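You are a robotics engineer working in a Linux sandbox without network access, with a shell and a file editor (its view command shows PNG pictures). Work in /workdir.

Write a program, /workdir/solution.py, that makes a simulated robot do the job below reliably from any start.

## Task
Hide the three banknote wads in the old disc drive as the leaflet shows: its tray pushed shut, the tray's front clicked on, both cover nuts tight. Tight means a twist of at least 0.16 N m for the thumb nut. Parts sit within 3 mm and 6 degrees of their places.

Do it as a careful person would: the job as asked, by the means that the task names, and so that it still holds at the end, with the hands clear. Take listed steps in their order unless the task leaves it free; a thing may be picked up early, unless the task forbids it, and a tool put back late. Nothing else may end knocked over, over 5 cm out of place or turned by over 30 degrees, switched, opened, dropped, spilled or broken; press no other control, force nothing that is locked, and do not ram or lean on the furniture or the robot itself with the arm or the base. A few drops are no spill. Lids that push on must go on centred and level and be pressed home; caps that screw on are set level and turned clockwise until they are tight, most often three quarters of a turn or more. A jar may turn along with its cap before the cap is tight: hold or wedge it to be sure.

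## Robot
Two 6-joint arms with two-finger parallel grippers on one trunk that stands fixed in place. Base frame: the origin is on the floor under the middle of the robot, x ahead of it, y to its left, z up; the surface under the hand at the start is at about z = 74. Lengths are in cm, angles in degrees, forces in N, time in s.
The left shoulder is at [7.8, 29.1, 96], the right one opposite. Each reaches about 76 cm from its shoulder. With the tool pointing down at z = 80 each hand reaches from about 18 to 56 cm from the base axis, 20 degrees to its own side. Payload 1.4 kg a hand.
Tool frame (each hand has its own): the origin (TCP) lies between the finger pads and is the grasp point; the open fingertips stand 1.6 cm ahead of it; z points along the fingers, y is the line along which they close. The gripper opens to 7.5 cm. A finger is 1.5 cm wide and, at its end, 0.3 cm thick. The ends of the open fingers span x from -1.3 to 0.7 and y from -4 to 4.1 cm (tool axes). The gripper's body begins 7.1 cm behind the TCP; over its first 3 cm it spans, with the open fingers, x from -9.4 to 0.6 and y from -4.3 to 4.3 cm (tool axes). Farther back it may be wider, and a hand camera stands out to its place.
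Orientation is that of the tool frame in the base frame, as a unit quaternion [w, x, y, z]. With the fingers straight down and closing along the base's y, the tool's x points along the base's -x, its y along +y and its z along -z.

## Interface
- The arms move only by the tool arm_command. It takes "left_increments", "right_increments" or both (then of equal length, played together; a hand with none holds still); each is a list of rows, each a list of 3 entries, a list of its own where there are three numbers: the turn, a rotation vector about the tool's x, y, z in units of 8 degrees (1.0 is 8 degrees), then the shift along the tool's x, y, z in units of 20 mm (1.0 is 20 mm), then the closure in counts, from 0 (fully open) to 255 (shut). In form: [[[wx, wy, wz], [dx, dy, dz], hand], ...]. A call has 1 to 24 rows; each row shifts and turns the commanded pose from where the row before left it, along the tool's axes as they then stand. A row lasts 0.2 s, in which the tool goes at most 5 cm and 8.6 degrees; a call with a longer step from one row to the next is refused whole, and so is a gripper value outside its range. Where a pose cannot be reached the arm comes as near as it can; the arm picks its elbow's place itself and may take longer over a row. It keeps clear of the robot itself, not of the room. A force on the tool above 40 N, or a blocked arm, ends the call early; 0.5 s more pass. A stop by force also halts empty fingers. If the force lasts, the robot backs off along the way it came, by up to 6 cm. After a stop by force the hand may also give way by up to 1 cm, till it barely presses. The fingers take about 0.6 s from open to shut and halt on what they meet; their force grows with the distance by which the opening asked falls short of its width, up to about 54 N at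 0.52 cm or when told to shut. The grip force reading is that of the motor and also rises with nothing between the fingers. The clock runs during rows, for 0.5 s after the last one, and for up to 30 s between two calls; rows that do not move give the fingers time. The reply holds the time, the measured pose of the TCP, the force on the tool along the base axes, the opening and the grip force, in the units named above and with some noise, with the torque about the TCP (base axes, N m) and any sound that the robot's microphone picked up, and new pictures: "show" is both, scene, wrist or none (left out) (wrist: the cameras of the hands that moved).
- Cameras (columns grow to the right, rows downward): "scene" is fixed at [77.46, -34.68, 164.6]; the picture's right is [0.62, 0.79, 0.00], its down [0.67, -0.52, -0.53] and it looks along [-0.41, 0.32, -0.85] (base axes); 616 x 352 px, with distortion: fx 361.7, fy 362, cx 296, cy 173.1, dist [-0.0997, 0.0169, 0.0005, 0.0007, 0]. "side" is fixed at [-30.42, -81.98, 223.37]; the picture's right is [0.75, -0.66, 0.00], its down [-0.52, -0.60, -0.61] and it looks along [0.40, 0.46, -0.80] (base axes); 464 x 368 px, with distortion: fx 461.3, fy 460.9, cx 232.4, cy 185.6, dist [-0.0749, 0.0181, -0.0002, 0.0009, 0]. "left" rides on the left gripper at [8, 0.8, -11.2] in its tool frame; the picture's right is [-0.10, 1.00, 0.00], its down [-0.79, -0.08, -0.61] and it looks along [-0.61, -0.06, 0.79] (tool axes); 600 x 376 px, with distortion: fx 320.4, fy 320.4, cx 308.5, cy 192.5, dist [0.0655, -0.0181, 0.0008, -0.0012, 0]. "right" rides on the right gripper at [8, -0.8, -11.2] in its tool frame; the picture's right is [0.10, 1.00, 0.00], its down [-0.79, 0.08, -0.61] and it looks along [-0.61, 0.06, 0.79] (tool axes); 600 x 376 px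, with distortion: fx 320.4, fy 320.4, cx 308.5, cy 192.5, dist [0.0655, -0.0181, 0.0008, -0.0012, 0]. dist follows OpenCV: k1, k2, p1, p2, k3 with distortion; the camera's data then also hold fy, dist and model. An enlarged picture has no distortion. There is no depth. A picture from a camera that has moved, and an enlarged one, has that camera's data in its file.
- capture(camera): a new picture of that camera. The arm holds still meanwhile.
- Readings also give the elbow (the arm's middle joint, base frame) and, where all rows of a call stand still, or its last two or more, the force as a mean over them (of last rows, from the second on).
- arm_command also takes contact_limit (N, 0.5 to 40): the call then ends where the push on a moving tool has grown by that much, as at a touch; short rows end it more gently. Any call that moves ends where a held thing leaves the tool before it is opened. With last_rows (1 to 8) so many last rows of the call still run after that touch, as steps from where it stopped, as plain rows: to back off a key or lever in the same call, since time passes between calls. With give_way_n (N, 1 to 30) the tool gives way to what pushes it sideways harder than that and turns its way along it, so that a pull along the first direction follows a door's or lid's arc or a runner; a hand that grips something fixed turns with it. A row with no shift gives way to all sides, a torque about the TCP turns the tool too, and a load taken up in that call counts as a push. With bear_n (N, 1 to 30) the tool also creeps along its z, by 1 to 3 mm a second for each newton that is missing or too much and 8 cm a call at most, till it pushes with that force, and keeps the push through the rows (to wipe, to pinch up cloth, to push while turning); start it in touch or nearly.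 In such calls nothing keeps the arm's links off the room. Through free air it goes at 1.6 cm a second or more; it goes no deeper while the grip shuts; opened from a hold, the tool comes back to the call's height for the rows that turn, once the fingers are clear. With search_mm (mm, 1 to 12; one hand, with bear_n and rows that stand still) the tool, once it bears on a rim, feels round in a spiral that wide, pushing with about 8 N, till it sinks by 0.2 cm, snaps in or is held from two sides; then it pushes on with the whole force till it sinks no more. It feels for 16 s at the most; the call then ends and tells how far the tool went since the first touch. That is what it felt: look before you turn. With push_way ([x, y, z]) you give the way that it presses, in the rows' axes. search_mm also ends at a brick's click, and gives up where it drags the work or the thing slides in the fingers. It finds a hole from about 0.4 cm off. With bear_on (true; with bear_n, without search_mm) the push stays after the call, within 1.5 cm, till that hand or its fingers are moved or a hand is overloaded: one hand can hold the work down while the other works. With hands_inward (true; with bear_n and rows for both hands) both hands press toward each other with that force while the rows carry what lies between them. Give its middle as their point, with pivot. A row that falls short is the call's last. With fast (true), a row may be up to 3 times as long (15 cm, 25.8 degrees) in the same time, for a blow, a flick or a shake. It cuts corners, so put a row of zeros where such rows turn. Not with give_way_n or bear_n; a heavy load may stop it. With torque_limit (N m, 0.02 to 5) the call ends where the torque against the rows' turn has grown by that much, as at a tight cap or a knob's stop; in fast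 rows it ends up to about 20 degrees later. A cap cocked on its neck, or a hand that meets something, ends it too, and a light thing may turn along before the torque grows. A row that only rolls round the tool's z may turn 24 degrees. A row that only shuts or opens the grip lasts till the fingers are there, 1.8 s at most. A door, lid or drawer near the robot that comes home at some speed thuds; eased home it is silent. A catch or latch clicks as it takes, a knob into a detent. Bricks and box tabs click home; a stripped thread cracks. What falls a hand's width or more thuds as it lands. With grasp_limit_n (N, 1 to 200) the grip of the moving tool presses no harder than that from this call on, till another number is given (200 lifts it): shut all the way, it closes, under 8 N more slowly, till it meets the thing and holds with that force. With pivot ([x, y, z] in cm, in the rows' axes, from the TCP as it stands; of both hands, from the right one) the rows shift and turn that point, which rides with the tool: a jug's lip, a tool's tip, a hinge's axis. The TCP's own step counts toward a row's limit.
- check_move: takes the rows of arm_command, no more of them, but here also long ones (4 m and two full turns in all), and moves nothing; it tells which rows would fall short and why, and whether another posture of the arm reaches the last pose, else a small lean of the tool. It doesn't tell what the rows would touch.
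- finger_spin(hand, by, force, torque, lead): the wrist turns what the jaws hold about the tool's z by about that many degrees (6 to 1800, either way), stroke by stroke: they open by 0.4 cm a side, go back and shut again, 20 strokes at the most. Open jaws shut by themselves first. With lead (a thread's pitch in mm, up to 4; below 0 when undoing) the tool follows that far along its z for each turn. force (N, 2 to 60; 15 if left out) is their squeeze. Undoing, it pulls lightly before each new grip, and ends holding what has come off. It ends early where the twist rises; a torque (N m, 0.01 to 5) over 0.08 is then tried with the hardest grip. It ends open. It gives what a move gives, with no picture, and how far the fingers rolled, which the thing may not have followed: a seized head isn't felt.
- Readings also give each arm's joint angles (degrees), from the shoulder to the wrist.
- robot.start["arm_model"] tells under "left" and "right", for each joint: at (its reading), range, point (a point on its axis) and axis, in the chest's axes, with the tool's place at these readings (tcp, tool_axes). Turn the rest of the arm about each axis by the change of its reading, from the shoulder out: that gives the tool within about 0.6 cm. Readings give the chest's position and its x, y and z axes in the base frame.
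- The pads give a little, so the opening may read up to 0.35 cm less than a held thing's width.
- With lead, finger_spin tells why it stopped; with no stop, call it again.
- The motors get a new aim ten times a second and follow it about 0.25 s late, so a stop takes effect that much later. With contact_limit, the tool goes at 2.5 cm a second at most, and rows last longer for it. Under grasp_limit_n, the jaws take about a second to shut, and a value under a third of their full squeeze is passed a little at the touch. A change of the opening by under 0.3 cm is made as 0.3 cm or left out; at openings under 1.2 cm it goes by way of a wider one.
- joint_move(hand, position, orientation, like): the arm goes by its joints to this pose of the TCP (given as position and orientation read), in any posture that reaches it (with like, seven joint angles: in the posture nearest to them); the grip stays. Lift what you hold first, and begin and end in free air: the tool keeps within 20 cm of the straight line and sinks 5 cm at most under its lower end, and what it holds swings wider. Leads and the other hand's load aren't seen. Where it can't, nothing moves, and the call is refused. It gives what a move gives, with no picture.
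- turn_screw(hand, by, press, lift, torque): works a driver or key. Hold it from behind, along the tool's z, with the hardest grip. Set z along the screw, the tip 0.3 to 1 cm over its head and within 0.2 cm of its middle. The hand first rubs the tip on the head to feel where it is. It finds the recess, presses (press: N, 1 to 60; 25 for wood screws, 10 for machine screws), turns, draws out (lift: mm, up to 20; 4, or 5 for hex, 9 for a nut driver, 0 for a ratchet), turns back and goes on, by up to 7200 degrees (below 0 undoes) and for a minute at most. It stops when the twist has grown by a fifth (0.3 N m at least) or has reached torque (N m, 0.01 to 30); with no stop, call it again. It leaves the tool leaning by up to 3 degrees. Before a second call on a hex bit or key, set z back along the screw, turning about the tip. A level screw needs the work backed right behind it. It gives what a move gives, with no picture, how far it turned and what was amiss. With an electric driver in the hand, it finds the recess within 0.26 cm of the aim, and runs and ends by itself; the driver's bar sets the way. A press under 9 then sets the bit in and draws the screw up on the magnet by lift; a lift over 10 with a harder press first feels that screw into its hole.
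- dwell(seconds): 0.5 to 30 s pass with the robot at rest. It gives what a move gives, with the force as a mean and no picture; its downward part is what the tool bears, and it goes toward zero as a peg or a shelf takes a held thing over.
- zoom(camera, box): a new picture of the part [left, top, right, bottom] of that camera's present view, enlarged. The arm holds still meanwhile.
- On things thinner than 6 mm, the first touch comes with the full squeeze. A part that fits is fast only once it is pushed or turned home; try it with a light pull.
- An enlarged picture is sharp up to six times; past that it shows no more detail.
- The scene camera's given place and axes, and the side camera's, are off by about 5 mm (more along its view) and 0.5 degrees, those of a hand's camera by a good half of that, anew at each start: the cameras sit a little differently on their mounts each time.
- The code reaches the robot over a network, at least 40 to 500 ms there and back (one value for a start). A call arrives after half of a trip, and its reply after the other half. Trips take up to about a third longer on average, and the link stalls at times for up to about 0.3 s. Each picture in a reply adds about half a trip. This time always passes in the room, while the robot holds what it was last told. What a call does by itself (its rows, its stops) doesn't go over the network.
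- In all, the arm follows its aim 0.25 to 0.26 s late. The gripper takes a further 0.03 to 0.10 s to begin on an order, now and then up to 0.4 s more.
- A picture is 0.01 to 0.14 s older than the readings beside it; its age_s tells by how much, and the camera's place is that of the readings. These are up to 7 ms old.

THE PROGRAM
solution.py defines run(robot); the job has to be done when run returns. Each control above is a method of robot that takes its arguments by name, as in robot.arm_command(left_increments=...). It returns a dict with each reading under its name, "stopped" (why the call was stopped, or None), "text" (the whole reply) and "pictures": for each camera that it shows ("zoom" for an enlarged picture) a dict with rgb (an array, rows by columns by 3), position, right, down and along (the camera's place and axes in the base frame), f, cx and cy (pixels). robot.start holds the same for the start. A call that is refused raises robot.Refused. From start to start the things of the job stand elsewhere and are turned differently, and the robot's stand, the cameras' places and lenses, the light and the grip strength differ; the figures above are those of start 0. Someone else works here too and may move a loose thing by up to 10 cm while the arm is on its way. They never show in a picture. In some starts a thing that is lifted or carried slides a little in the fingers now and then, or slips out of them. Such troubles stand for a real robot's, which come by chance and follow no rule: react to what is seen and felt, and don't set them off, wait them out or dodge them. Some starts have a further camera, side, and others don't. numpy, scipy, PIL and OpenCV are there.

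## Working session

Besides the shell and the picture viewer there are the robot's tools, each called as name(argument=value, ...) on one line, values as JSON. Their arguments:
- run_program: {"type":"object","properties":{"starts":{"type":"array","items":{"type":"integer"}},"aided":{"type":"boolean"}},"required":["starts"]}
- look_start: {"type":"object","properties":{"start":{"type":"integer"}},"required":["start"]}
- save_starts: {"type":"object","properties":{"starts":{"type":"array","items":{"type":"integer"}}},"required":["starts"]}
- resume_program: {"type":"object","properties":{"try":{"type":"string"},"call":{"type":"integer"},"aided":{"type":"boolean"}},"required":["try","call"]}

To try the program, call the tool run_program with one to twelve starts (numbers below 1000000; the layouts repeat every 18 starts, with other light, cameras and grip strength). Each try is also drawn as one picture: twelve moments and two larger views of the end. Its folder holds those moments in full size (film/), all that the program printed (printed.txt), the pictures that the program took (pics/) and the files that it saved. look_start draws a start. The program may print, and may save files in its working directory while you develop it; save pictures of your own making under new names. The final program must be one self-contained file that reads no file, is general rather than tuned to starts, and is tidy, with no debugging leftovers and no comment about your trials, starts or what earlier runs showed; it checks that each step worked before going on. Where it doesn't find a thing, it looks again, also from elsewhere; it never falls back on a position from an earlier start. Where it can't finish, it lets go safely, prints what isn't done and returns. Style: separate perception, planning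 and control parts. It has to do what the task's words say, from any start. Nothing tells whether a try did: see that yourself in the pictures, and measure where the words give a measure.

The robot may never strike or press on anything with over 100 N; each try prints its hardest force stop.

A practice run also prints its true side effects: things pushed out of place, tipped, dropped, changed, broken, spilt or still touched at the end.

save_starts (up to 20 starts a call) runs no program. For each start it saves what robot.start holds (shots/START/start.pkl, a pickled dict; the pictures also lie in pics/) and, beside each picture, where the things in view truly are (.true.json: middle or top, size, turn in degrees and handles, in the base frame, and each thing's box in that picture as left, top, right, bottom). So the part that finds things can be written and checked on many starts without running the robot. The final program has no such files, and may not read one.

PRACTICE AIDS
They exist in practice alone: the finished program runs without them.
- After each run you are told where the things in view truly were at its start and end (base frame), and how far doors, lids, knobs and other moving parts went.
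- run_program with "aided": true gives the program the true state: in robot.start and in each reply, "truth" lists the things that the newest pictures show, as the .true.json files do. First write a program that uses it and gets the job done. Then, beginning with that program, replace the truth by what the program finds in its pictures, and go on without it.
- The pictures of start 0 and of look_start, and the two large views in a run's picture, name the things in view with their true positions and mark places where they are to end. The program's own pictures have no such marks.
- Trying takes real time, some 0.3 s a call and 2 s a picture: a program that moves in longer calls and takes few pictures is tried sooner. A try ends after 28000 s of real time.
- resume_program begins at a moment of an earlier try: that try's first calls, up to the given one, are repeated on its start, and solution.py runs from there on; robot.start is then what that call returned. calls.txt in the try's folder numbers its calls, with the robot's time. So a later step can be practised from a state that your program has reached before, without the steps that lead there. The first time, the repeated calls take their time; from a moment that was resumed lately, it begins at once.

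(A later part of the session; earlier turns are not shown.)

```bash
cd /workdir && cat src/f_find.py
```

```text
class Part:
    """A loose part: what it looks like, how it is held and put in, and what is known of where it is.

    holds: frames in the part, each at the fingertips' lowest point with y along their closing, and the width there.
    approach: the offsets from the goal by which it is brought in. rests: the ways it can lie on a level surface.
    The last look either has seen it, or shows that it is gone, or can't tell. A missed part has to be searched for;
    it has stayed if it is then found where it was.
    """

    def __init__(self, name, shape, goal, holds, squeeze, approach, rests=(np.eye(4),), symmetry=180):
        self.name, self.shape, self.goal, self.rests, self.symmetry = name, shape, goal, rests, symmetry
        self.holds, self.squeeze, self.approach = holds, squeeze, np.array(approach, float)
        self.radius = np.linalg.norm(shape.points[:, :2], axis=1).max()
        self.pose = self.origin = self.doubt = self.grasp = self.tone = self.last_view = None
        self.seen = self.gone = self.missed = self.stayed = self.inspected = self.slid = False

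    @property
    def holder(self):
        return self.grasp and self.grasp.arm

    def rest_at(self, place):
        """The way of lying that comes nearest to this pose."""
        return max(self.rests, key=lambda rest: rest[2, :3] @ place[2, :3])

    def levelled(self, place):
        """This pose without its lean."""
        rest = self.rest_at(place)
        return flat_pose(*place[:3, 3], yaw_of(place @ inverse(rest))) @ pose(R=rest[:3, :3])

    def trade(self, other):
        """Swaps what is known of this part and of one that looks like it."""
        for name in ("pose", "doubt", "tone"):
            mine = getattr(self, name)
            setattr(self, name, getattr(other, name))
            setattr(other, name, mine)

    def body(self, slack=None):
        return Body(self.shape, self.pose, None if slack is None else self.doubt + slack, self.holder is not None)

    def stand(self):
        """The room taken by the rails that the part lies on at first."""
        (x0, y0, _), (x1, y1, _) = self.shape.corners[[0, -1]]
        return Body(Shape([((x0, x1), (y0, y1), (-STAND_HEIGHT, -0.05), WOOD)]), self.origin)

    def is_unsure(self):
        """Whether it has slid in the hand and is too slender for the hand's camera to tell just how."""
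        return self.slid and self.shape is FRONT

    def is_on_stud(self):
        """Whether it is a nut that stands too near its stud's axis to be beside the stud."""
        return self.shape is NUT and self.holder is None and np.hypot(*(self.pose - self.goal)[:2, 3]) < 1.3

    def lying_spread(self, place, shift, lift, tilt, yaw):
        """The covariance, along the part's axes, of a part that lies on a level surface."""
        A = adjoint(pose(R=place[:3, :3].T))
        return A @ spread((shift, shift, lift), (tilt, tilt, yaw if self.symmetry else 0.1)) @ A.T

    def held_spread(self, slide):
        """The covariance, along the part's axes, of a part that may have slid so far between the pads."""
        A = adjoint(inverse(self.pose) @ pose(PAD_MIDDLE))
        return A @ spread(np.array([1, 0.3, 1]) * slide, np.array([3, 12, 3]) * slide) @ A.T

    def goals(self, yaw=0.0):
        """The poses that count as its goal: any turn of a round part, else the one nearest to this yaw."""
        if not self.symmetry:
            return [self.goal @ flat_pose(0, 0, 0, angle) for angle in range(0, 360, 30)]
        flip = self.shape is CARD and abs(wrap(yaw - yaw_of(self.goal))) > 90
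        return [self.goal @ flat_pose(0, 0, 0, 180 * flip)]


class Scene:
    """The board, the drive with its tray, the loose parts and the stands that some of them lay on."""

    def __init__(self, parts):
        self.parts, self.tray_out, self.stands = parts, TRAY_TRAVEL, []

    def fixed(self):
        tray = pose((0, -self.tray_out, 0))
        return [Body(BOARD), Body(DRIVE), Body(TRAY, tray), Body(TRAY_BED, tray)]

    def lying(self, but=None):
        return [part for part in self.parts if part is not but and part.pose is not None and part.holder is None]

    def solids(self, but=None):
        return self.fixed() + [part.body() for part in self.lying(but)]

    def near(self, points, margin, but):
        """The solids that come within margin of the box round these points."""
        low, high = points.min(0) - margin, points.max(0) + margin
        outlines = ((body, body.corners()[:, :len(low)]) for body in self.solids(but) + self.stands)
        return [body for body, outline in outlines if (outline.min(0) < high).all() and (outline.max(0) > low).all()]

    def settled(self, part, place):
        """The pose in which a part comes to lie if it is let down from this level one: it may lean on things."""
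        box = apply(pose(R=flat_pose(0, 0, 0, -yaw_of(place))[:3, :3] @ place[:3, :3]), part.shape.corners)
        spots = apply(flat_pose(*place[:3, 3], yaw_of(place)), grid(*(steps(r - 0.3, 0.25) for r in box.max(0)[:2]), [0]))
        eye = place[:3, 3] - UP * 2000
        rays = unit(spots - eye)
        underside = eye[2] + rays[:, 2] * part.shape.cast(apply(inverse(place), eye), rays @ place[:3, :3])[0]
        lifts = np.c_[spots[:, :2] - place[:2, 3], self.surface(spots[:, :2], part) - underside]
        planes = ConvexHull(np.vstack([lifts[np.isfinite(underside)], -50 * UP])).equations
        *normal, offset = min(planes[planes[:, 2] > 0.05], key=lambda plane: -plane[3] / plane[2])
        tilt = np.degrees(np.cross(UP, normal)) * (normal[2] < 0.999)
        return pose(place[:3, 3] - UP * offset / normal[2], turn(*tilt) @ place[:3, :3])

    def clearance(self, points, but=None):
        """Least distance, up to 2 cm, from these points to the table, anything on it, the leaflet or the wall."""
        x, y, z = points.T
        room = min(z.min() + BOARD_THICKNESS, (BOARD_X[1] + 2.5 + 0.5 * z - x).min(), BOARD_Y[1] + 9 - y.max())
        return min(2.0, room, *(body.shape.distance(apply(inverse(body.pose), points)).min()
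                                for body in self.near(points, 2, but)))

    def surface(self, places, but=None):
        """Height of what lies uppermost at each of these places (x, y)."""
        heights, eye = np.full(len(places), -BOARD_THICKNESS), np.r_[np.mean(places, axis=0), 2000]
        rays = unit(np.c_[places, np.zeros(len(places))] - eye)
        for body in self.near(places, 0.5, but):
            back = inverse(body.pose)
            depth = body.shape.cast(apply(back, eye), rays @ back[:3, :3].T)[0]
            heights = np.maximum(heights, eye[2] + depth * rays[:, 2])
        return heights


def locate_board(picture, scene):
    """The world's pose in the robot's base frame, from a fixed camera, and how well it matches."""
    camera, height = camera_pose(picture), TABLE_TOP + BOARD_THICKNESS
    view = View(picture, inverse(pose((47, 0, height))) @ camera)
    A = adjoint(inverse(view.carrier))
    doubt = A @ spread((25, 25, 0.1), (0.05, 0.05, 15)) @ A.T + spread(0.6, 0.5)
    match = register(view, scene.solids(), doubt, 24, steps(15, 3), heights=(0,), tries=5)
    world, eye = camera @ inverse(view.carrier), camera[:3, 3]
    middle = eye + (world[:3, 3] - eye) * (height - eye[2]) / (world[2, 3] - eye[2])
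    return flat_pose(*middle, yaw_of(world)), match


def tone(view, body, others):
    """A body's colour, as logarithms of red and blue over green less those of the board.

    It is None where most of the body is hidden or would look like what lies behind it, as black does on shaded steel.
    """
    pixels = view.pixels(apply(view.to_camera(body), body.shape.corners))
    pixels = grid(*np.linspace(pixels.min(0), pixels.max(0), 36).T)
    rays = unit(np.c_[(pixels - view.centre) / view.focal, np.ones(len(pixels))])
    (depth, paint), (other_depth, other_paint) = view.cast([body], rays), view.cast(others, rays)
    within = view.shows(pixels) & np.isfinite(depth)
    alike = (abs(paint - other_paint).sum(1) < 30) | ((other_paint == STEEL).all(1) & (body.shape is FRONT))
    own = within & (depth < other_depth) & ~alike
    places = grid(np.arange(*BOARD_X, 1.3)[1:-1], np.arange(*BOARD_Y, 1.3)[1:-1], [0])
    board, bare = view.colours(Body(BOARD), places, [*others, body])
    if own.sum() < max(30, 0.35 * within.sum()) or bare.sum() < 20:
        return None
    colour = np.log((np.median(view.sample(pixels[None])[0][own], axis=0) + 1) / (np.median(board[bare], axis=0) + 1))
    return colour[[0, 2]] - colour[1]


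def yellowness(colour):
    return colour[0] + 0.4 * colour[1]


def looks_like(part, colour):
    """Tells the black front from a shadow on the blue board, and a wad from one of the other colour."""
    if colour is None:
        return False
    if part.shape is FRONT:
        return colour[0] - colour[1] > 0.2
    if part.shape in (THICK_WAD, SLIM_WAD):
        return colour[1] < -0.25 and (part.tone is None or abs(yellowness(colour) - yellowness(part.tone)) < 0.12)
    return True


def sort_wads(first, second, slim):
    """Makes the yellowest of the three wads the slim one, and the thick one nearer to the tray the first."""
    yellowest = max((first, second, slim), key=lambda wad: yellowness(wad.tone))
    if yellowest is not slim:
        yellowest.trade(slim)
        for wad in (yellowest, slim):
            wad.pose = flat_pose(*wad.pose[:2, 3], 0, yaw_of(wad.pose)) @ wad.rests[0]
            wad.doubt = wad.doubt + wad.lying_spread(wad.pose, 0.2, 0.1, 0.2, 1)
    if first.pose[1, 3] > second.pose[1, 3]:
        first.trade(second)


def numerals_side(view, body):
    """Above zero if a wad's dark numerals lie on its -x side, as in the leaflet."""
    (near, near_seen), (far, far_seen) = (
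        view.colours(body, grid(side * np.arange(1.3, 2.3, 0.1), steps(1.9, 0.1), body.shape.high[-1:, 2]), [body])
        for side in SIDES)
    seen = near_seen & far_seen
    return np.log(far[seen, 0].mean() / near[seen, 0].mean()) if seen.sum() > 100 else 0.0


def candidates(view, part, scene, centre, reach, highest):
    """Likely places of a part within reach of centre, from a coarse scan of the view."""
    found, tile = [], 14.0
    for middle in centre + grid(*(steps(max(0.0, r - tile / 2), tile) for r in np.broadcast_to(reach, 2))):
        local = apply(inverse(view.camera), np.c_[middle + grid(steps(5, 2.5), steps(5, 2.5)), np.zeros(25)])
        shown = (local[:, 2] > 3) & view.shows(view.pixels(local))
        if shown.sum() < 2:
            continue
        seen_at, distance = apply(view.camera, local[shown]).mean(0), np.linalg.norm(local[shown], axis=1).mean()
        small = view.reduced(int(np.ceil(min(part.radius, 6) * view.focal[0] / distance / 45)))
        step = 2.5 * distance / small.focal[0]
        places = middle + grid(steps(tile / 2, step), steps(tile / 2, step))
        places = np.c_[places, scene.surface(places, part)]
        places = places[(places[:, 2] < highest) & (places[:, 0] < BOARD_X[1] - 1)]
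        yaws = np.arange(0, min(180, part.symmetry + 1), 9 if part.radius < 6 else 6)
        for yaw, rest in itertools.product(yaws, part.rests[:3]) if len(places) else ():
            body = Body(part.shape, flat_pose(*seen_at, yaw) @ rest)
            edges = body.edges(small, [body, Body(GROUND)]).thinned(50)
            scores = small.scan([edges], (places - seen_at) @ view.camera[:3, :3])
            found += [(scores[k], flat_pose(*places[k], yaw)) for k in peaks(scores, places, 2, part.radius)]
    if not found:
        return []
    apart = np.array([np.r_[place[:2, 3], part.radius / 2 * np.cos(np.radians(2 * yaw_of(place) + (0, 90)))]
                      for _, place in found])
    return [found[k][1] for k in peaks([score for score, _ in found], apart, 6, 0.5 * part.radius)]


def fit_part(view, part, scene, place, tilt=0.2):
    """Fits a part that lies near this pose, with the camera held fixed."""
    tilt += min(8.0, tilt_of(place @ inverse(part.rest_at(place))))
    on_stand = part.rests[0][2, 3] > -part.shape.corners[:, 2].min()
    body = Body(part.shape, place, part.lying_spread(place, 1.0, 0.03 + 0.2 * on_stand + tilt / 12, tilt, 8))
    track(view, [body], FIXED, (7, 5, 3, 2, 1.5), scene.solids(part))
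    return body


def let_down(view, part, scene, place):
    """Where a part comes to lie that shows in the view as it would at this level pose."""
    eye, sights = view.camera[:3, 3], apply(place, part.shape.corners) - view.camera[:3, 3]
    for _ in range(3):
        corners = apply(scene.settled(part, place), part.shape.corners)
        seen = eye + sights * (corners[:, 2:] - eye[2]) / sights[:, 2:]
        before, after = ((points - points.mean(0)) @ (1, 1j, 0) for points in (corners, seen))
        place = pose(seen.mean(0), turn(z=np.angle(np.vdot(before, after), deg=True))) @ shifted(place, -corners.mean(0))
    return scene.settled(part, place)


def fit_any_way_up(view, part, scene, place):
    """The best fit of a part near this pose in each of the ways it can lie."""
    asides, floor = (-0.5, 0, 0.5) if len(part.rests) > 1 else (0,), place @ inverse(part.rest_at(place))
    return [max((fit_part(view, part, scene, floor @ flat_pose(aside, 0, 0, yaw) @ rest) for aside in asides),
                key=lambda body: body.evidence) for rest in part.rests for yaw in (0, 180)]


def fit_lengthwise(view, part, scene, place):
    """The best fit of a long part that may lie some way off this pose along its length."""
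    level = part.levelled(place)
    return max((fit_part(view, part, scene, scene.settled(part, level @ pose((0, along, 0)))) for along in steps(7, 0.7)),
               key=lambda body: body.evidence)


def is_seen_through(view, body, solids):
    """Whether the view shows edges that the body would hide if it were truly there."""
    hidden, found = 0.0, 0.0
    for solid in solids:
        edges = solid.edges(view, solids)
        local = apply(view.to_camera(solid), edges.points)
        behind = view.cast([body], unit(local))[0] < np.linalg.norm(local, axis=1) - 0.02
        hidden += edges.in_picture(view)[2][behind].sum()
        found += edges.search(view, 1.5)[2][behind].sum()
    return found > 0.55 * hidden + 2


def search(view, part, scene, centre, reach, highest=0.1):
    """The best fit of a part within reach of centre, on a surface no higher than highest, or None."""
    def plausible(body):
        if view.share_shown(body) < (0.45 if part.radius > 7 else 0.8):
            return False
        solids = scene.solids(part)
        return (looks_like(part, tone(view, body, solids)) and not is_seen_through(view, body, solids)
                and scene.clearance(apply(body.pose, np.vstack([part.shape.points, inside])), part) > -0.45)

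    inside, fits = (part.shape.corners + part.shape.corners.mean(0) * 9) / 10, []
    for place, rest in itertools.product(candidates(view, part, scene, centre, reach, highest), part.rests[:3]):
        level = fit_part(view, part, scene, place @ rest)
        leaning = fit_part(view, part, scene, let_down(view, part, scene, place @ rest), 12) if highest > 1 else level
        fits.append(leaning if leaning.match > level.match + 0.06 else level)
    for body in sorted(fits, key=lambda fit: -fit.evidence):
        if body.match < 0.4 or not plausible(body):
            continue
        if part.shape is FRONT:
            body = fit_lengthwise(view, part, scene, body.pose)
        if part.symmetry > 180:
            body = max([body, *fit_any_way_up(view, part, scene, body.pose)], key=lambda fit: fit.evidence)
        if part.shape in (THICK_WAD, SLIM_WAD) and numerals_side(view, body) < 0:
            body = fit_part(view, part, scene, body.pose @ flat_pose(0, 0, 0, 180))
        if body.match > (0.5 if part.shape is FRONT else 0.6):
            return body
    return None


class Eye:
    """A hand's camera. Each look tells where the hand and the parts in view truly are."""

    BOARD_SLACK = spread((0.1, 0.1, 0.02), (0.05, 0.05, 0.4))

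    def __init__(self, arm, other, scene, picture):
        self.arm, self.other, self.scene = arm, other, scene
        self.mount = find_mount(picture, inverse(arm.read_pose) @ camera_pose(picture), arm.opening)[0]
        self.view, self.match = None, 0.0

    def look(self, picture):
        """Takes in a picture. Returns False if it shows the scene otherwise than expected."""
        arm = self.arm
        expected, doubt = arm.filter.expect(arm.joints, arm.lean)
        self.view = view = View(picture, expected, self.mount)
        view.hide_gripper(arm.opening)
        view.hide_other_hand(self.other.tool, self.other.opening)
        fixed = self.scene.fixed()
        fixed[0].spread = self.BOARD_SLACK
        parts = {part: part.body(part.held_spread(0.03) if part.holder else part.lying_spread(part.pose, 0.05, 0.02, 0.1, 0.4))
                 for part in self.scene.parts if part.pose is not None and part.holder in (None, arm) and not part.missed}
        for part, body in parts.items():
            if body.held:
                self._find_in_hand(part, body, fixed)
        held = [body for body in parts.values() if body.held]
        resting = fixed + [body for body in parts.values() if not body.held and view.share_shown(body) > 0]
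        self.match = self._place_camera(resting, held, doubt)
        in_shade = any(body.shape is COVER for body in held)
        placed = self.match >= (0.3 if in_shade else 0.4)
        if placed:
            arm.filter.learn(view.carrier, view.doubt)
        else:
            view.carrier = expected
        track(view, held, FIXED, others=resting)
        for part, body in parts.items():
            if placed or body.held:
                self._note(part, body)
        may_be_hidden = any(part.missed and part.radius > 9 for part in self.scene.parts)
        return placed or may_be_hidden or sum(body.seen for body in resting) < 50

    def _find_in_hand(self, part, body, fixed):
        """Looks further afield for a held part, unless it looks just as it did in the last view."""
        def fit(place, slide, reaches=(7, 5, 3, 2, 1.5)):
            trial = Body(part.shape, place, part.doubt + part.held_spread(slide), held=True)
            track(self.view, [trial], FIXED, reaches, fixed)
            return trial

        earlier, part.last_view = part.last_view, self.view
        if earlier is not None and self.view.likeness(earlier, body) > 0.8:
            return
        staying, about = fit(part.pose, 0.06, (3, 2, 1.5)), pose(PAD_MIDDLE)
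        slides = [about @ pose((x, 0, z), turn(y=angle)) @ inverse(about)
                  for x, z, angle in grid((-0.5, 0, 0.5), (0, 0.5), (-12, 0, 12))]
        best = max((fit(slide @ part.pose, 0.4) for slide in slides), key=lambda trial: trial.match)
        if best.match > max(0.4, staying.match + 0.12):
            body.pose, body.spread = best.pose, part.doubt + part.held_spread(0.3)
            part.slid |= abs(best.corners() - part.body().corners()).max() > 0.45
        else:
            body.pose, body.spread = staying.pose, part.doubt + part.held_spread(0.06)

    def _place_camera(self, resting, held, doubt):
        """Fits the camera to what rests on the table. A held part is blanked out, so that its edges can't mislead."""
        view, usable = self.view, self.view.usable.copy()
        for body in held:
            view.hide(apply(view.to_camera(body), body.shape.points), 2.5)
        sigma = np.sqrt(np.diag(doubt))
        reach = 2.5 * (sigma[:3].max() + np.radians(sigma[3:].max()) * max(0.0, view.carrier[2, 3]))
        expected, places, wide = view.carrier, [body.pose for body in resting], reach > 2.5
        if reach >= 0.6 or track(view, resting, doubt) <= 0.55:
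            view.carrier = expected
            for body, place in zip(resting, places):
                body.pose = place
            register(view, resting, doubt, np.clip(reach, 1.2, 7), steps(2.5 * sigma[3:].max() - 2, 3) if wide else (0,),
                     heights=(-2, 0, 2) if wide else (-0.5, 0.5), coarse=2 if wide else 1, tries=5 if wide else 3)
        view.usable = usable
        return overall_match(resting)

    def _note(self, part, body):
        part.seen = body.match > 0.45 and body.seen > 1.5 * part.radius
        part.gone = body.match < 0.2 and body.seen > 18
        if part.seen:
            part.pose, part.doubt = body.pose, body.doubt


def find(views, part, scene, centre, reach, highest=0.1, wary=True):
    """Searches these views for a part and notes its best fit. Returns whether there is one.

    Any dark gap looks a little like the black front, so a wary search asks for more evidence of it.
    """
    fits = [(search(view, part, scene, np.array(centre, float), reach, highest), view) for view in views]
    fits = [(body, view) for body, view in fits if body is not None and body.evidence > 20 * (wary and part.shape is FRONT)]
    if fits:
        body, view = max(fits, key=lambda fit: fit[0].evidence)
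        part.stayed = part.missed and np.linalg.norm((body.pose - part.pose)[:3, 3]) < 0.4
        part.pose, part.doubt = body.pose, body.doubt + part.lying_spread(body.pose, 0.25, 0.05, 0.2, 1.5)
        part.seen, part.gone, part.missed, part.inspected = True, False, False, False
        part.tone = tone(view, body, scene.solids(part)) if part.tone is None else part.tone
        if part.is_on_stud():
            part.pose, part.doubt = raised(part.goal, THREAD_LENGTH / 2), spread((0.05, 0.05, 0.3), 0.3)
    return bool(fits)


def find_in_air(view, part, scene, place):
    """Where a view shows a part that the other hand holds out at about this place."""
    fits = [Body(part.shape, moved(place, np.r_[aside, 0, 0, 0, 0, 0]), spread(0.35, 2)) for aside in (-0.4, 0, 0.4)]
    for body in fits:
        track(view, [body], FIXED, (10, 7, 5, 3, 2), scene.solids(), [view.carrier, place])
    best = max(fits, key=lambda body: body.evidence)
    return best.pose if best.match > 0.5 else place


def find_tray(view, scene):
    """How far the tray stands out of the drive, and how well it matches there."""
    board, drive, tray, bed = scene.fixed()
    shifts = np.outer(scene.tray_out - np.arange(0, TRAY_TRAVEL + 0.1, 0.1), (0, 1, 0))
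    scores = view.scan([body.edges(view, [board, drive, tray, bed]) for body in (tray, bed)], shifts @ view.camera[:3, :3])
    tray.pose = bed.pose = shifted(tray.pose, shifts[scores.argmax()])
    tray.spread = bed.spread = spread((0.03, 0.5, 0.03), 0.1)
    match = track(view, [tray, bed], FIXED, others=[board, drive])
    return -np.average([tray.pose[1, 3], bed.pose[1, 3]], weights=[1 / tray.doubt[1, 1], 1 / bed.doubt[1, 1]]), match
```

```bash
cd /workdir && awk '$1>=362 && $1<=400' runs/042_start107/log.txt | cut -c1-260; echo; echo ======105; grep -n "Starting over" runs/042_start105/log.txt; awk '$1>=310 && $1<=360' runs/042_start105/log.txt | cut -c1-240
```

```text
 364        SOUND snap
 364      push [-0.19 -10.66 4.78 y-0.0 t170.0] [-0. -0. -1.] 33 0.20 -> 0.71 (14) [ 0.02  0.12 -0.71  0.24 -0.94  0.1 ]
 367      trace right tray front
 368        look right 0.77 [-0.07  0.13  0.02  0.16  0.1   0.2 ] card:0.64/13 wad:0.75/100 front:0.90/44[-0.04 -10.68 3.55 y-90.0 t0.1] cover:0.34/3
 368  seat cover
 368    fetch cover
 368      transfer cover -> (<left p-5 h90 w1.82> [-9.00 22.00 0.00 y-0.0 t0.0] False) (0) 
 368      pick cover <left p-5 h90 w1.82>
 372        look left 0.83 [ 0.32  0.22  0.03  0.05 -0.53  0.44] cover:0.86/113[1.92 25.07 -0.00 y0.0 t0.2]
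 372        round_up_strays 
 372        round_up_strays  -> False (0) 
 374        look left FAILED 0.25 [0. 0. 0. 0. 0. 0.] 
 374  regroup 
 375    get_bearings 
 377      find_board 
 378      find_board  -> [52.46 -7.02 74.80 y0.1 t0.0] (1) 
 379      look left 0.50 [-0.42  0.02  0.01 -0.05  0.07 -0.03] card:0.36/15 wad:0.92/35 front:0.74/7 cover:0.01/41[1.92 25.07 -0.00 y0.0 t0.2]
 380      look right 0.69 [-0.08  0.1  -0.01  0.11  0.02  0.04] card:0.67/15 wad:0.87/40 front:0.76/13 cover:0.03/32[1.92 25.07 -0.00 y0.0 t0.2]
 380  seat cover
 380    fetch cover
 380      transfer cover -> (<left p-5 h90 w1.82> [-9.00 22.00 0.00 y-0.0 t0.0] False) (0) 
 380      pick cover <left p-5 h90 w1.82>
 383        look left 0.43 [ 0.46 -0.05  0.09 -0.12 -0.24  0.18] cover:0.20/112[1.92 25.04 -0.01 y0.1 t0.2]
 383        find (View) cover Scene [ 1.92 25.07] 12 5.50 -> True (0) ('[-3.55 22.88 0.24 y0.0 t0.4]', array([ 0.24, -0.24], dtype=float32))
 383        round_up_strays 
 383        round_up_strays  -> False (0) 
 383      pick  -> False (3) 
 383      transfer cover -> (<left p0 h90 w1.82> [-9.00 22.00 0.00 y-0.0 t0.0] False) (0) 
 383      pick cover <left p0 h90 w1.82>
 385        look left 0.80 [-0.14  0.05  0.12  0.03 -0.19  0.06] cover:0.73/114[-3.35 22.90 0.18 y-0.0 t0.3]
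 385        round_up_strays 
 385        round_up_strays  -> False (0) 
 387        look left 0.81 [ 0.   -0.12  0.03 -0.13 -0.15 -0.07] cover:0.78/102[-3.33 23.03 0.06 y-0.0 t0.2]
 387        round_up_strays 
 387        round_up_strays  -> False (0) 
 390        settle [-3.32 23.03 4.99 y90.0 t179.8] 0.15 -> None (2) [-0.1  -0.   -0.01  0.2   0.59 -0.06]
 392        look left 0.86 [-0.   -0.01  0.05 -0.1  -0.08 -0.04] cover:0.89/98[-3.30 23.06 -0.01 y0.1 t0.2]
 392        round_up_strays 
 392        round_up_strays  -> False (0) 
 395        settle [-3.29 23.06 3.12 y90.1 t179.8] 0.09 2.00 -> None (3) [-0.02  0.03  0.05  0.12  0.05  0.08]
 396        shut 50 -> None (1) (1.96, 55.0)
 398        look left 0.86 [-0.01  0.01 -0.06 -0.   -0.02 -0.01] cover*:0.93/70[-3.84 23.29 1.82 y0.2 t1.6]
 398      pick  -> True (15) 
 398      set_down cover [-9.00 22.00 0.00 y-0.0 t0.0]
 400        look left 0.81 [ 0.01  0.02  0.01  0.02 -0.03  0.06] cover*:0.87/50[-9.55 22.18 1.84 y0.2 t1.0]

======105
235:Starting over: the hand does not get where it should be
 314        lower [-0.47 -10.84 5.20 y-0.0 t144.8] 7.18 -> 0.86 (5) [ 0.06  0.19 -0.86  0.03  0.12  0.25]
 315        line_up tray front [0.09 -10.55 3.75 y-90.0 t0.0]
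 316          look left 0.62 [0.03 0.07 0.01 0.09 0.   0.03] wad:0.89/96 front*:0.83/42[0.13 -10.88 5.14 y-89.9 t0.3]
 317          settle [-0.39 -10.62 6.05 y-0.0 t144.7] 0.15 7.18 3 -> None (1) [-0.02  0.03 -0.07 -0.09 -0.06 -0.08]
 318          look left 0.68 [-0.05 -0.08 -0.02 -0.05  0.01 -0.11] wad:0.89/98 front*:0.92/37[0.04 -10.64 4.53 y-89.9 t0.0]
 321          settle [-0.39 -10.62 6.05 y-0.0 t144.7] 0.06 7.18 -> None (3) [ 0.02  0.05 -0.05  0.07  0.06 -0.05]
 322          look left 0.69 [-0.02 -0.02  0.    0.02 -0.03 -0.03] wad:0.90/98 front*:0.90/38[0.06 -10.62 4.53 y-90.0 t0.1]
 325          settle [-0.39 -10.62 6.05 y-0.0 t144.7] 0.06 7.18 -> None (3) [-0.02  0.03  0.    0.15  0.08 -0.  ]
 326          look left 0.69 [-0.01 -0.01  0.    0.02 -0.03 -0.02] wad:0.90/98 front*:0.90/38[0.09 -10.62 4.56 y-89.9 t0.2]
 331        lower [-0.39 -10.62 5.20 y-0.0 t144.7] 7.18 -> 0.87 (5) [-0.04  0.04 -0.87  0.13  0.09  0.08]
 332        line_up tray front [-0.17 -10.69 3.75 y-90.0 t0.0]
 333          look left 0.67 [ 0.   -0.    0.01 -0.   -0.03  0.02] wad:0.92/100 front*:0.91/37[0.15 -10.63 5.23 y-90.1 t0.1]
 345  regroup 
 346  click_on tray front
 346    set_on_pins tray front
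 346      fetch tray front
 346      fetch  -> [0.00 -10.66 3.40 y-90.0 t0.0] (0) 
 346      insert tray front [0.00 -10.66 3.75 y-90.0 t0.0] 0.15
 346        line_up tray front [0.00 -10.66 3.75 y-90.0 t0.0]
 348          look left 0.62 [ 0.11  0.17  0.04  0.17 -0.09  0.19] wad:0.92/86 front*:0.88/36[0.21 -10.79 7.19 y-89.4 t0.5]
 351          settle [-0.49 -11.13 7.59 y-0.0 t144.1] 0.15 7.18 3 -> None (3) [ 0.01  0.12 -0.03  0.11 -0.12 -0.02]
 352          look left 0.66 [ 0.01  0.01 -0.04 -0.02  0.04  0.01] wad:0.93/100 front*:0.87/40[0.02 -11.11 6.06 y-89.9 t0.2]
 355          settle [-0.49 -10.98 6.09 y-0.0 t144.0] 0.15 7.18 3 -> None (3) [-0.02 -0.23 -0.03 -0.57 -0.34 -0.19]
 356          look left 0.68 [-0.08 -0.12 -0.02 -0.09 -0.02 -0.12] wad:0.90/95 front*:0.87/42[-0.08 -10.80 4.55 y-89.9 t0.6]
 357          settle [-0.48 -10.73 6.04 y-0.0 t144.0] 0.15 7.18 3 -> None (1) [-0.05  0.08  0.02 -0.19 -0.34  0.06]
 358          look left 0.67 [-0.05 -0.05 -0.02  0.    0.   -0.06] wad:0.88/97 front*:0.86/42[-0.01 -10.78 4.47 y-90.1 t0.4]
```

```bash
cd /workdir && awk '$1>=225 && $1<=316' runs/042_start105/log.txt | cut -c1-220; echo ...;  awk '$1>=356 && $1<=480' runs/042_start105/log.txt | grep -v "look \|settle" | cut -c1-220
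```

```text
 226    trace right slim wad
 227      look right 0.82 [ 0.09  0.18  0.03  0.29 -0.25  0.05] card:0.74/34 wad:0.94/101[-0.03 -3.05 2.91 y-0.1 t0.2] cover:0.71/14
 227  click_on tray front
 227    set_on_pins tray front
 227      fetch tray front
 227        is_upright tray front
 227          inspect tray front
 227            view_from .. [-27.89  -0.02  17.93]
 231              look left 0.80 [ 0.    0.24 -0.29  0.7   0.12  0.06] card:0.02/5 wad:0.80/38[-0.03 -3.05 2.91 y-0.1 t0.2] front:0.86/123 cover:0.72/17 nut:0.77/23 nut:0.77/22
 231            view_from  -> View (4) 
 231            view_from .. [-0.46 -0.03 17.95]
 234              look left 0.76 [-0.07 -0.05 -0.06  0.12  0.    0.04] front:0.72/84 nut:0.70/10 nut:0.73/15
 234            view_from  -> View (3) 
 234        is_upright  -> True (7) 
 234        transfer tray front -> (<left p35 h90 w1.21> [0.00 -10.66 3.40 y-90.0 t0.0] True) (0) 
 234        pick tray front <left p35 h90 w1.21>
 236          look left 0.79 [-0.17  0.03 -0.1   0.3   0.21 -0.35] wad:0.87/45 front:0.68/56[-14.17 0.01 0.78 y-179.9 t0.0] nut:0.70/16 nut:0.79/12
 236          round_up_strays 
 236          round_up_strays  -> False (0) 
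 238          look left 0.73 [-0.09  0.1  -0.08  0.15  0.26 -0.01] wad:0.45/36 front:0.68/66[-14.19 -0.01 0.78 y-179.9 t0.0] nut:0.69/13 nut:0.69/8
 238          round_up_strays 
 238          round_up_strays  -> False (0) 
 240          settle [-14.20 0.62 4.21 y-89.9 t145.0] 0.15 -> None (1) [-0.06  0.06 -0.01  0.14  0.35 -0.2 ]
 242          look left 0.71 [ 0.02 -0.02  0.03 -0.02 -0.11 -0.08] wad:0.78/23 front:0.65/74[-14.22 -0.01 0.78 y-179.7 t0.0] nut:0.76/12 nut:0.71/6
 242          round_up_strays 
 242          round_up_strays  -> False (0) 
 244          settle [-14.22 0.62 2.41 y-89.7 t145.0] 0.09 2.00 -> None (2) [ 0.04 -0.01  0.01  0.03 -0.12  0.05]
 245          shut 25 -> None (1) (1.09, 26.4)
 247          look left 0.77 [ 0.04  0.06 -0.03  0.12 -0.02  0.06] wad:0.69/43 front*:0.75/58[-13.98 -0.01 3.45 y-179.6 t0.7] nut:0.49/3
 247        pick  -> True (13) 
 247      fetch  -> [0.00 -10.66 3.40 y-90.0 t0.0] (20) 
 247      insert tray front [0.00 -10.66 3.75 y-90.0 t0.0] 0.15
 247        line_up tray front [0.00 -10.66 3.75 y-90.0 t0.0]
 250          look left 0.64 [ 0.09  0.1  -0.    0.23 -0.15  0.08] wad:0.92/85 front*:0.81/41[0.04 -11.13 7.38 y-90.2 t0.4]
 251          settle [-0.55 -11.09 7.65 y0.1 t145.2] 0.15 7.18 3 -> None (1) [-0.01 -0.06 -0.22  0.1  -0.09 -0.  ]
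 252          look left 0.66 [ 0.01 -0.04  0.01 -0.04 -0.03 -0.04] wad:0.93/101 front*:0.81/42[-0.06 -10.91 6.07 y-90.0 t0.5]
 254          settle [-0.53 -10.95 6.13 y0.1 t145.1] 0.15 7.18 3 -> None (2) [ 0.04  0.04  0.14 -0.32 -0.42 -0.03]
 255          look left 0.70 [-0.03  0.03 -0.03  0.08 -0.02  0.  ] wad:0.90/96 front*:0.80/42[-0.08 -10.86 4.41 y-90.0 t0.9]
 257          settle [-0.51 -10.71 6.08 y0.1 t145.1] 0.15 7.18 3 -> None (2) [ 0.08  0.11  0.04 -0.61 -0.75  0.02]
 258          look left 0.68 [-0.03 -0.04 -0.04 -0.04  0.01 -0.08] wad:0.90/99 front*:0.81/42[-0.14 -10.77 4.40 y-90.0 t1.0]
 267          settle [-0.51 -10.71 6.07 y0.1 t145.0] 0.06 7.18 -> None (9) [-0.01  0.    0.03 -0.47 -0.43 -0.08]
 268          look left 0.66 [-0.09 -0.07 -0.05 -0.    0.06 -0.15] wad:0.88/97 front*:0.80/42[-0.09 -10.74 4.32 y-90.1 t0.5]
 269          settle [-0.50 -10.72 6.07 y0.1 t145.0] 0.06 7.18 -> None (1) [ 0.01 -0.01  0.04 -0.3  -0.44 -0.05]
 270          look left 0.64 [-0.02 -0.04  0.02 -0.01 -0.03 -0.04] wad:0.90/99 front*:0.89/38[-0.04 -10.68 4.47 y-89.9 t0.5]
 276        lower [-0.49 -10.72 5.21 y0.0 t145.0] 7.18 -> 0.62 (6) [ 0.05 -0.01 -0.62 -0.2  -0.44 -0.05]
 277        line_up tray front [-0.05 -10.61 3.75 y-90.0 t0.0]
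 278          look left 0.66 [-0.04 -0.05 -0.02 -0.05  0.07 -0.07] wad:0.92/100 front*:0.86/41[-0.01 -10.82 5.02 y-90.0 t0.4]
 279          settle [-0.54 -10.68 6.06 y0.0 t144.9] 0.15 7.18 3 -> None (1) [ 0.01  0.06  0.01 -0.31 -0.49 -0.05]
 280          look left 0.68 [ 0.   -0.03  0.05  0.03 -0.08 -0.07] wad:0.91/98 front*:0.91/37[-0.13 -10.65 4.56 y-90.0 t0.6]
 286          settle [-0.53 -10.68 6.06 y0.0 t144.9] 0.06 7.18 -> None (6) [ 0.01 -0.01 -0.04 -0.27 -0.28 -0.05]
 287          look left 0.67 [-0.03 -0.03 -0.    0.02 -0.04 -0.04] wad:0.89/98 front*:0.88/39[-0.10 -10.61 4.44 y-90.0 t0.5]
 292        lower [-0.53 -10.68 5.21 y0.0 t144.9] 7.18 -> 0.79 (5) [-0.    0.03 -0.79 -0.26 -0.09  0.09]
 293        line_up tray front [0.01 -10.76 3.75 y-90.0 t0.0]
 294          look left 0.67 [ 0.   -0.03  0.03 -0.01 -0.06 -0.03] wad:0.91/100 front*:0.91/37[-0.03 -10.69 4.85 y-90.1 t0.3]
 297          settle [-0.47 -10.84 6.05 y-0.0 t144.9] 0.15 7.18 3 -> None (3) [ 0.07 -0.16  0.11 -0.28 -0.27 -0.06]
 298          look left 0.69 [-0.01 -0.01 -0.    0.02 -0.04 -0.03] wad:0.89/98 front*:0.88/39[-0.11 -10.63 4.39 y-89.9 t0.4]
 308          settle [-0.47 -10.84 6.05 y-0.0 t144.8] 0.06 7.18 -> None (10) [-0.11  0.04 -0.07  0.15  0.27 -0.03]
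 309          look left 0.69 [-0.01  0.01 -0.02  0.02  0.01  0.01] wad:0.90/96 front*:0.85/42[0.02 -10.77 4.57 y-89.8 t0.1]
 314        lower [-0.47 -10.84 5.20 y-0.0 t144.8] 7.18 -> 0.86 (5) [ 0.06  0.19 -0.86  0.03  0.12  0.25]
 315        line_up tray front [0.09 -10.55 3.75 y-90.0 t0.0]
 316          look left 0.62 [0.03 0.07 0.01 0.09 0.   0.03] wad:0.89/96 front*:0.83/42[0.13 -10.88 5.14 y-89.9 t0.3]
...
 376        lower [-0.48 -10.73 5.19 y-0.0 t144.0] 7.18 -> 0.81 (5) [-0.01  0.05 -0.81 -0.37 -0.3  -0.01]
 377        line_up tray front [-0.05 -10.61 3.75 y-90.0 t0.0]
 394        lower [-0.54 -10.69 5.19 y-0.0 t143.9] 7.18 -> 0.80 (5) [-0.06  0.02 -0.8  -0.39 -0.42  0.02]
 395        line_up tray front [0.01 -10.76 3.75 y-90.0 t0.0]
 404        lower [-0.48 -10.83 5.19 y-0.1 t143.8] 7.18 -> 0.82 (5) [-0.04 -0.02 -0.82 -0.15 -0.35 -0.09]
 405        line_up tray front [0.09 -10.55 3.75 y-90.0 t0.0]
 418        lower [-0.41 -10.62 5.19 y-0.1 t143.8] 7.18 -> 0.87 (5) [-0.11  0.03 -0.87 -0.27 -0.1  -0.13]
 419        line_up tray front [-0.17 -10.69 3.75 y-90.0 t0.0]
 448        lower [-0.67 -10.76 5.19 y-0.1 t143.7] 7.18 -> 0.12 (18) [-0.08 -0.11 -0.12 -0.24 -0.22 -0.09]
 448      insert  -> True (102) 
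 448      release tray front
 450      trace left tray front
 451    press_home tray front
 471        SOUND snap
 471      push [-0.19 -10.66 4.78 y-0.0 t170.0] [-0. -0. -1.] 33 0.20 -> 0.87 (13) [ 0.21  0.07 -0.87  0.43 -0.81  0.03]
 474      trace right tray front
 475  seat cover
 475    fetch cover
 475      transfer cover -> (<left p15 h-90 w1.82> [0.00 0.15 2.96 y-0.0 t0.0] True) (0) 
 475      pick cover <left p15 h-90 w1.82>
 479        round_up_strays 
 479        round_up_strays  -> False (0) 
```

```bash
cd /workdir && awk '$1>=290 && $1<=830' runs/042_start113/log.txt | grep -v "settle\|round_up" | awk '!/look / || /FAILED/' | cut -c1-220
```

```text
 316      lower [-1.66 2.31 2.16 y0.0 t120.3] 4.12 -> 0.78 (14) [-0.07  0.06 -0.78  0.3   0.32  0.03]
 317      line_up thick wad [0.31 2.71 0.22 y-0.0 t0.0]
 344      lower [-1.22 2.68 2.16 y0.0 t120.3] 4.12 -> 0.79 (6) [-0.09  0.16 -0.79  0.2   0.69 -0.16]
 345      line_up thick wad [-0.34 2.74 0.22 y-0.0 t0.0]
 406      lower [-1.87 2.71 2.16 y0.0 t120.3] 4.12 -> 1.38 (24) [ 0.14 -0.23 -1.38 -0.75 -0.48 -0.37]
 407    insert  -> False (329) 
 407    place_aside thick wad -> [-11.00 15.00 0.00 y30.0 t0.0] (0) 
 407    set_down thick wad [-11.00 15.00 0.00 y30.0 t0.0]
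 421  regroup 
 422  seat thick wad
 422    fetch thick wad
 422      place_aside thick wad -> [-13.00 17.00 0.00 y-0.0 t0.0] (0) 
 422      set_down thick wad [-13.00 17.00 0.00 y-0.0 t0.0]
 424        STOPPED stopped in row 1 (left hand): the held thing left the tool; the commanded pose is now the measured one
 424  regroup 
 426  seat thick wad
 426    fetch thick wad
 426      recover thick wad
 426        view_from [[-17.57   4.23   0.  ] [-17.57  30.23   0.  ] [ -8.91   4.23   0.  ] [ -8.91  30.23   0.  ]] [-22.9   17.23  24.14] None
 430        view_from  -> View (4) 
 430        find (View) thick wad Scene (-13.24 17.23) (14 21) 5.50 -> True (0) ('[-13.67 17.75 -0.02 y-8.7 t0.0]', array([ 0.08, -0.58], dtype=float32))
 430      transfer thick wad -> (<right p25 h-0 w5.08> [0.00 2.60 0.22 y-0.0 t0.0] True) (0) 
 430      pick thick wad <right p25 h-0 w5.08>
 442        shut 15 -> None (1) (5.07, 10.9)
 444      pick  -> True (14) 
 444    fetch  -> [0.00 2.60 0.22 y-0.0 t0.0] (18) 
 444    insert thick wad [0.00 2.60 0.22 y-0.0 t0.0] 0.17
 444      line_up thick wad [0.00 2.60 0.22 y-0.0 t0.0]
 465      lower [-0.43 2.61 2.33 y-0.2 t157.4] 4.12 -> 0.11 (11) [-0.04  0.04 -0.11 -0.25  0.21 -0.01]
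 465    insert  -> True (21) 
 465    release thick wad
 467    trace right thick wad
 468  seat circuit card
 468    fetch circuit card
 468      transfer circuit card -> (<right p20 h-0 w2.8> [0.00 -0.60 1.46 y-0.0 t0.0] True) (0) 
 468      pick circuit card <right p20 h-0 w2.8>
 478        shut 25 -> None (1) (2.7, 21.6)
 480      pick  -> True (12) 
 480    fetch  -> [0.00 -0.60 1.46 y-0.0 t0.0] (12) 
 480    insert circuit card [0.00 -0.60 1.46 y-0.0 t0.0] 0.17
 480      line_up circuit card [0.00 -0.60 1.46 y-0.0 t0.0]
 505      lower [-0.45 -0.60 3.21 y-0.1 t160.8] 9.47 -> 0.07 (12) [-0.01 -0.02 -0.07  0.05 -0.16  0.  ]
 505    insert  -> True (25) 
 505    release circuit card
 507    trace right circuit card
 508  shut_tray 
 545    push [-0.28 -10.90 3.74 y-0.0 t165.0] (0 1 0) 6 -> 0.11 (32) [ 0.07  0.11 -0.11  0.43 -0.25  0.14]
 550    find_tray View Scene -> (-0.01 0.75) (0) 
 550  seat slim wad
 550    fetch slim wad
 550      transfer slim wad -> (<right p20 h-0 w5.08> [0.00 -3.11 3.00 y-0.0 t0.0] True) (0) 
 550      pick slim wad <right p20 h-0 w5.08>
 564        shut 15 -> None (1) (5.02, 13.1)
 566      pick  -> True (16) 
 566    fetch  -> [0.00 -3.11 3.00 y-0.0 t0.0] (16) 
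 566    insert slim wad [0.00 -3.11 3.00 y-0.0 t0.0] 0.17
 566      line_up slim wad [0.00 -3.11 3.00 y-0.0 t0.0]
 606      lower [-0.31 -3.09 4.68 y-0.3 t160.4] 4.12 -> 0.08 (13) [-0.04 -0.08 -0.08 -0.03 -0.05 -0.  ]
 606    insert  -> True (40) 
 606    release slim wad
 608    trace right slim wad
 609  click_on tray front
 609    set_on_pins tray front
 609      fetch tray front
 609        is_upright tray front
 609          inspect tray front
 609            view_from .. [-27.86   0.14  17.92]
 612            view_from  -> View (3) 
 612            view_from .. [-0.38 -0.24 17.94]
 615            view_from  -> View (3) 
 615        is_upright  -> True (6) 
 615        transfer tray front -> (<right p0 h-90 w1.21> [-7.00 -21.00 0.76 y-0.0 t0.0] False) (0) 
 615        pick tray front <right p0 h-90 w1.21>
 623          shut 25 -> None (1) (1.12, 21.8)
 625        pick  -> True (10) 
 625        set_down tray front [-7.00 -21.00 0.76 y-0.0 t0.0]
 637          lower [-6.97 -20.88 2.19 y-90.0 t179.4] 0 0.50 -> 0.14 (8) [-0.14  0.04 -0.14 -0.11  0.25 -0.01]
 637          release tray front
 640        is_upright tray front
 640        is_upright  -> True (0) 
 640        transfer tray front -> (<right p15 h90 w1.21> [0.00 -10.66 3.40 y-90.0 t0.0] True) (0) 
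 640        pick tray front <right p15 h90 w1.21>
 653          shut 25 -> None (1) (1.12, 22.5)
 655        pick  -> True (15) 
 655      fetch  -> [0.00 -10.66 3.40 y-90.0 t0.0] (46) 
 655      insert tray front [0.00 -10.66 3.75 y-90.0 t0.0] 0.15
 655        line_up tray front [0.00 -10.66 3.75 y-90.0 t0.0]
 699        lower [-0.40 -10.68 5.31 y0.1 t165.6] 7.18 -> -0.01 (11) [-0.03  0.07  0.01 -0.28  0.58  0.12]
 699      insert  -> True (44) 
 699      release tray front
 701      trace right tray front
 702    press_home tray front
 722        SOUND snap
 722      push [-0.28 -10.66 4.80 y-0.0 t165.0] [-0. -0. -1.] 33 0.20 -> 0.93 (15) [ 0.02  0.26 -0.93  0.2  -0.73  0.14]
 725      trace right tray front
 726  seat cover
 726    fetch cover
 726      transfer cover -> (<left p-5 h90 w1.82> [-9.00 22.00 0.00 y-0.0 t0.0] False) (0) 
 726      pick cover <left p-5 h90 w1.82>
 738        shut 50 -> None (1) (1.95, 45.9)
 740      pick  -> True (14) 
 740      set_down cover [-9.00 22.00 0.00 y-0.0 t0.0]
 753        lower [-8.99 22.05 2.89 y90.0 t175.0] 0 0.50 -> 0.11 (8) [-0.01 -0.02 -0.11 -0.24 -0.22  0.08]
 753        release cover
 756      transfer cover -> (<right p35 h90 w1.82> [0.00 0.15 2.96 y-0.0 t0.0] True) (0) 
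 756      pick cover <right p35 h90 w1.82>
 774        shut 50 -> None (1) (1.95, 45.8)
 776      pick  -> True (20) 
 776    fetch  -> [0.00 0.15 2.96 y-0.0 t0.0] (50) 
 776    insert cover [0.00 0.15 2.96 y-0.0 t0.0] 0.33
 776      line_up cover [0.00 0.15 2.96 y-0.0 t0.0]
 799  regroup 
 800  seat cover
 800    fetch cover
 800    fetch  -> [0.00 0.15 2.96 y-0.0 t0.0] (0) 
 800    insert cover [0.00 0.15 2.96 y-0.0 t0.0] 0.33
 800      line_up cover [0.00 0.15 2.96 y-0.0 t0.0]
```

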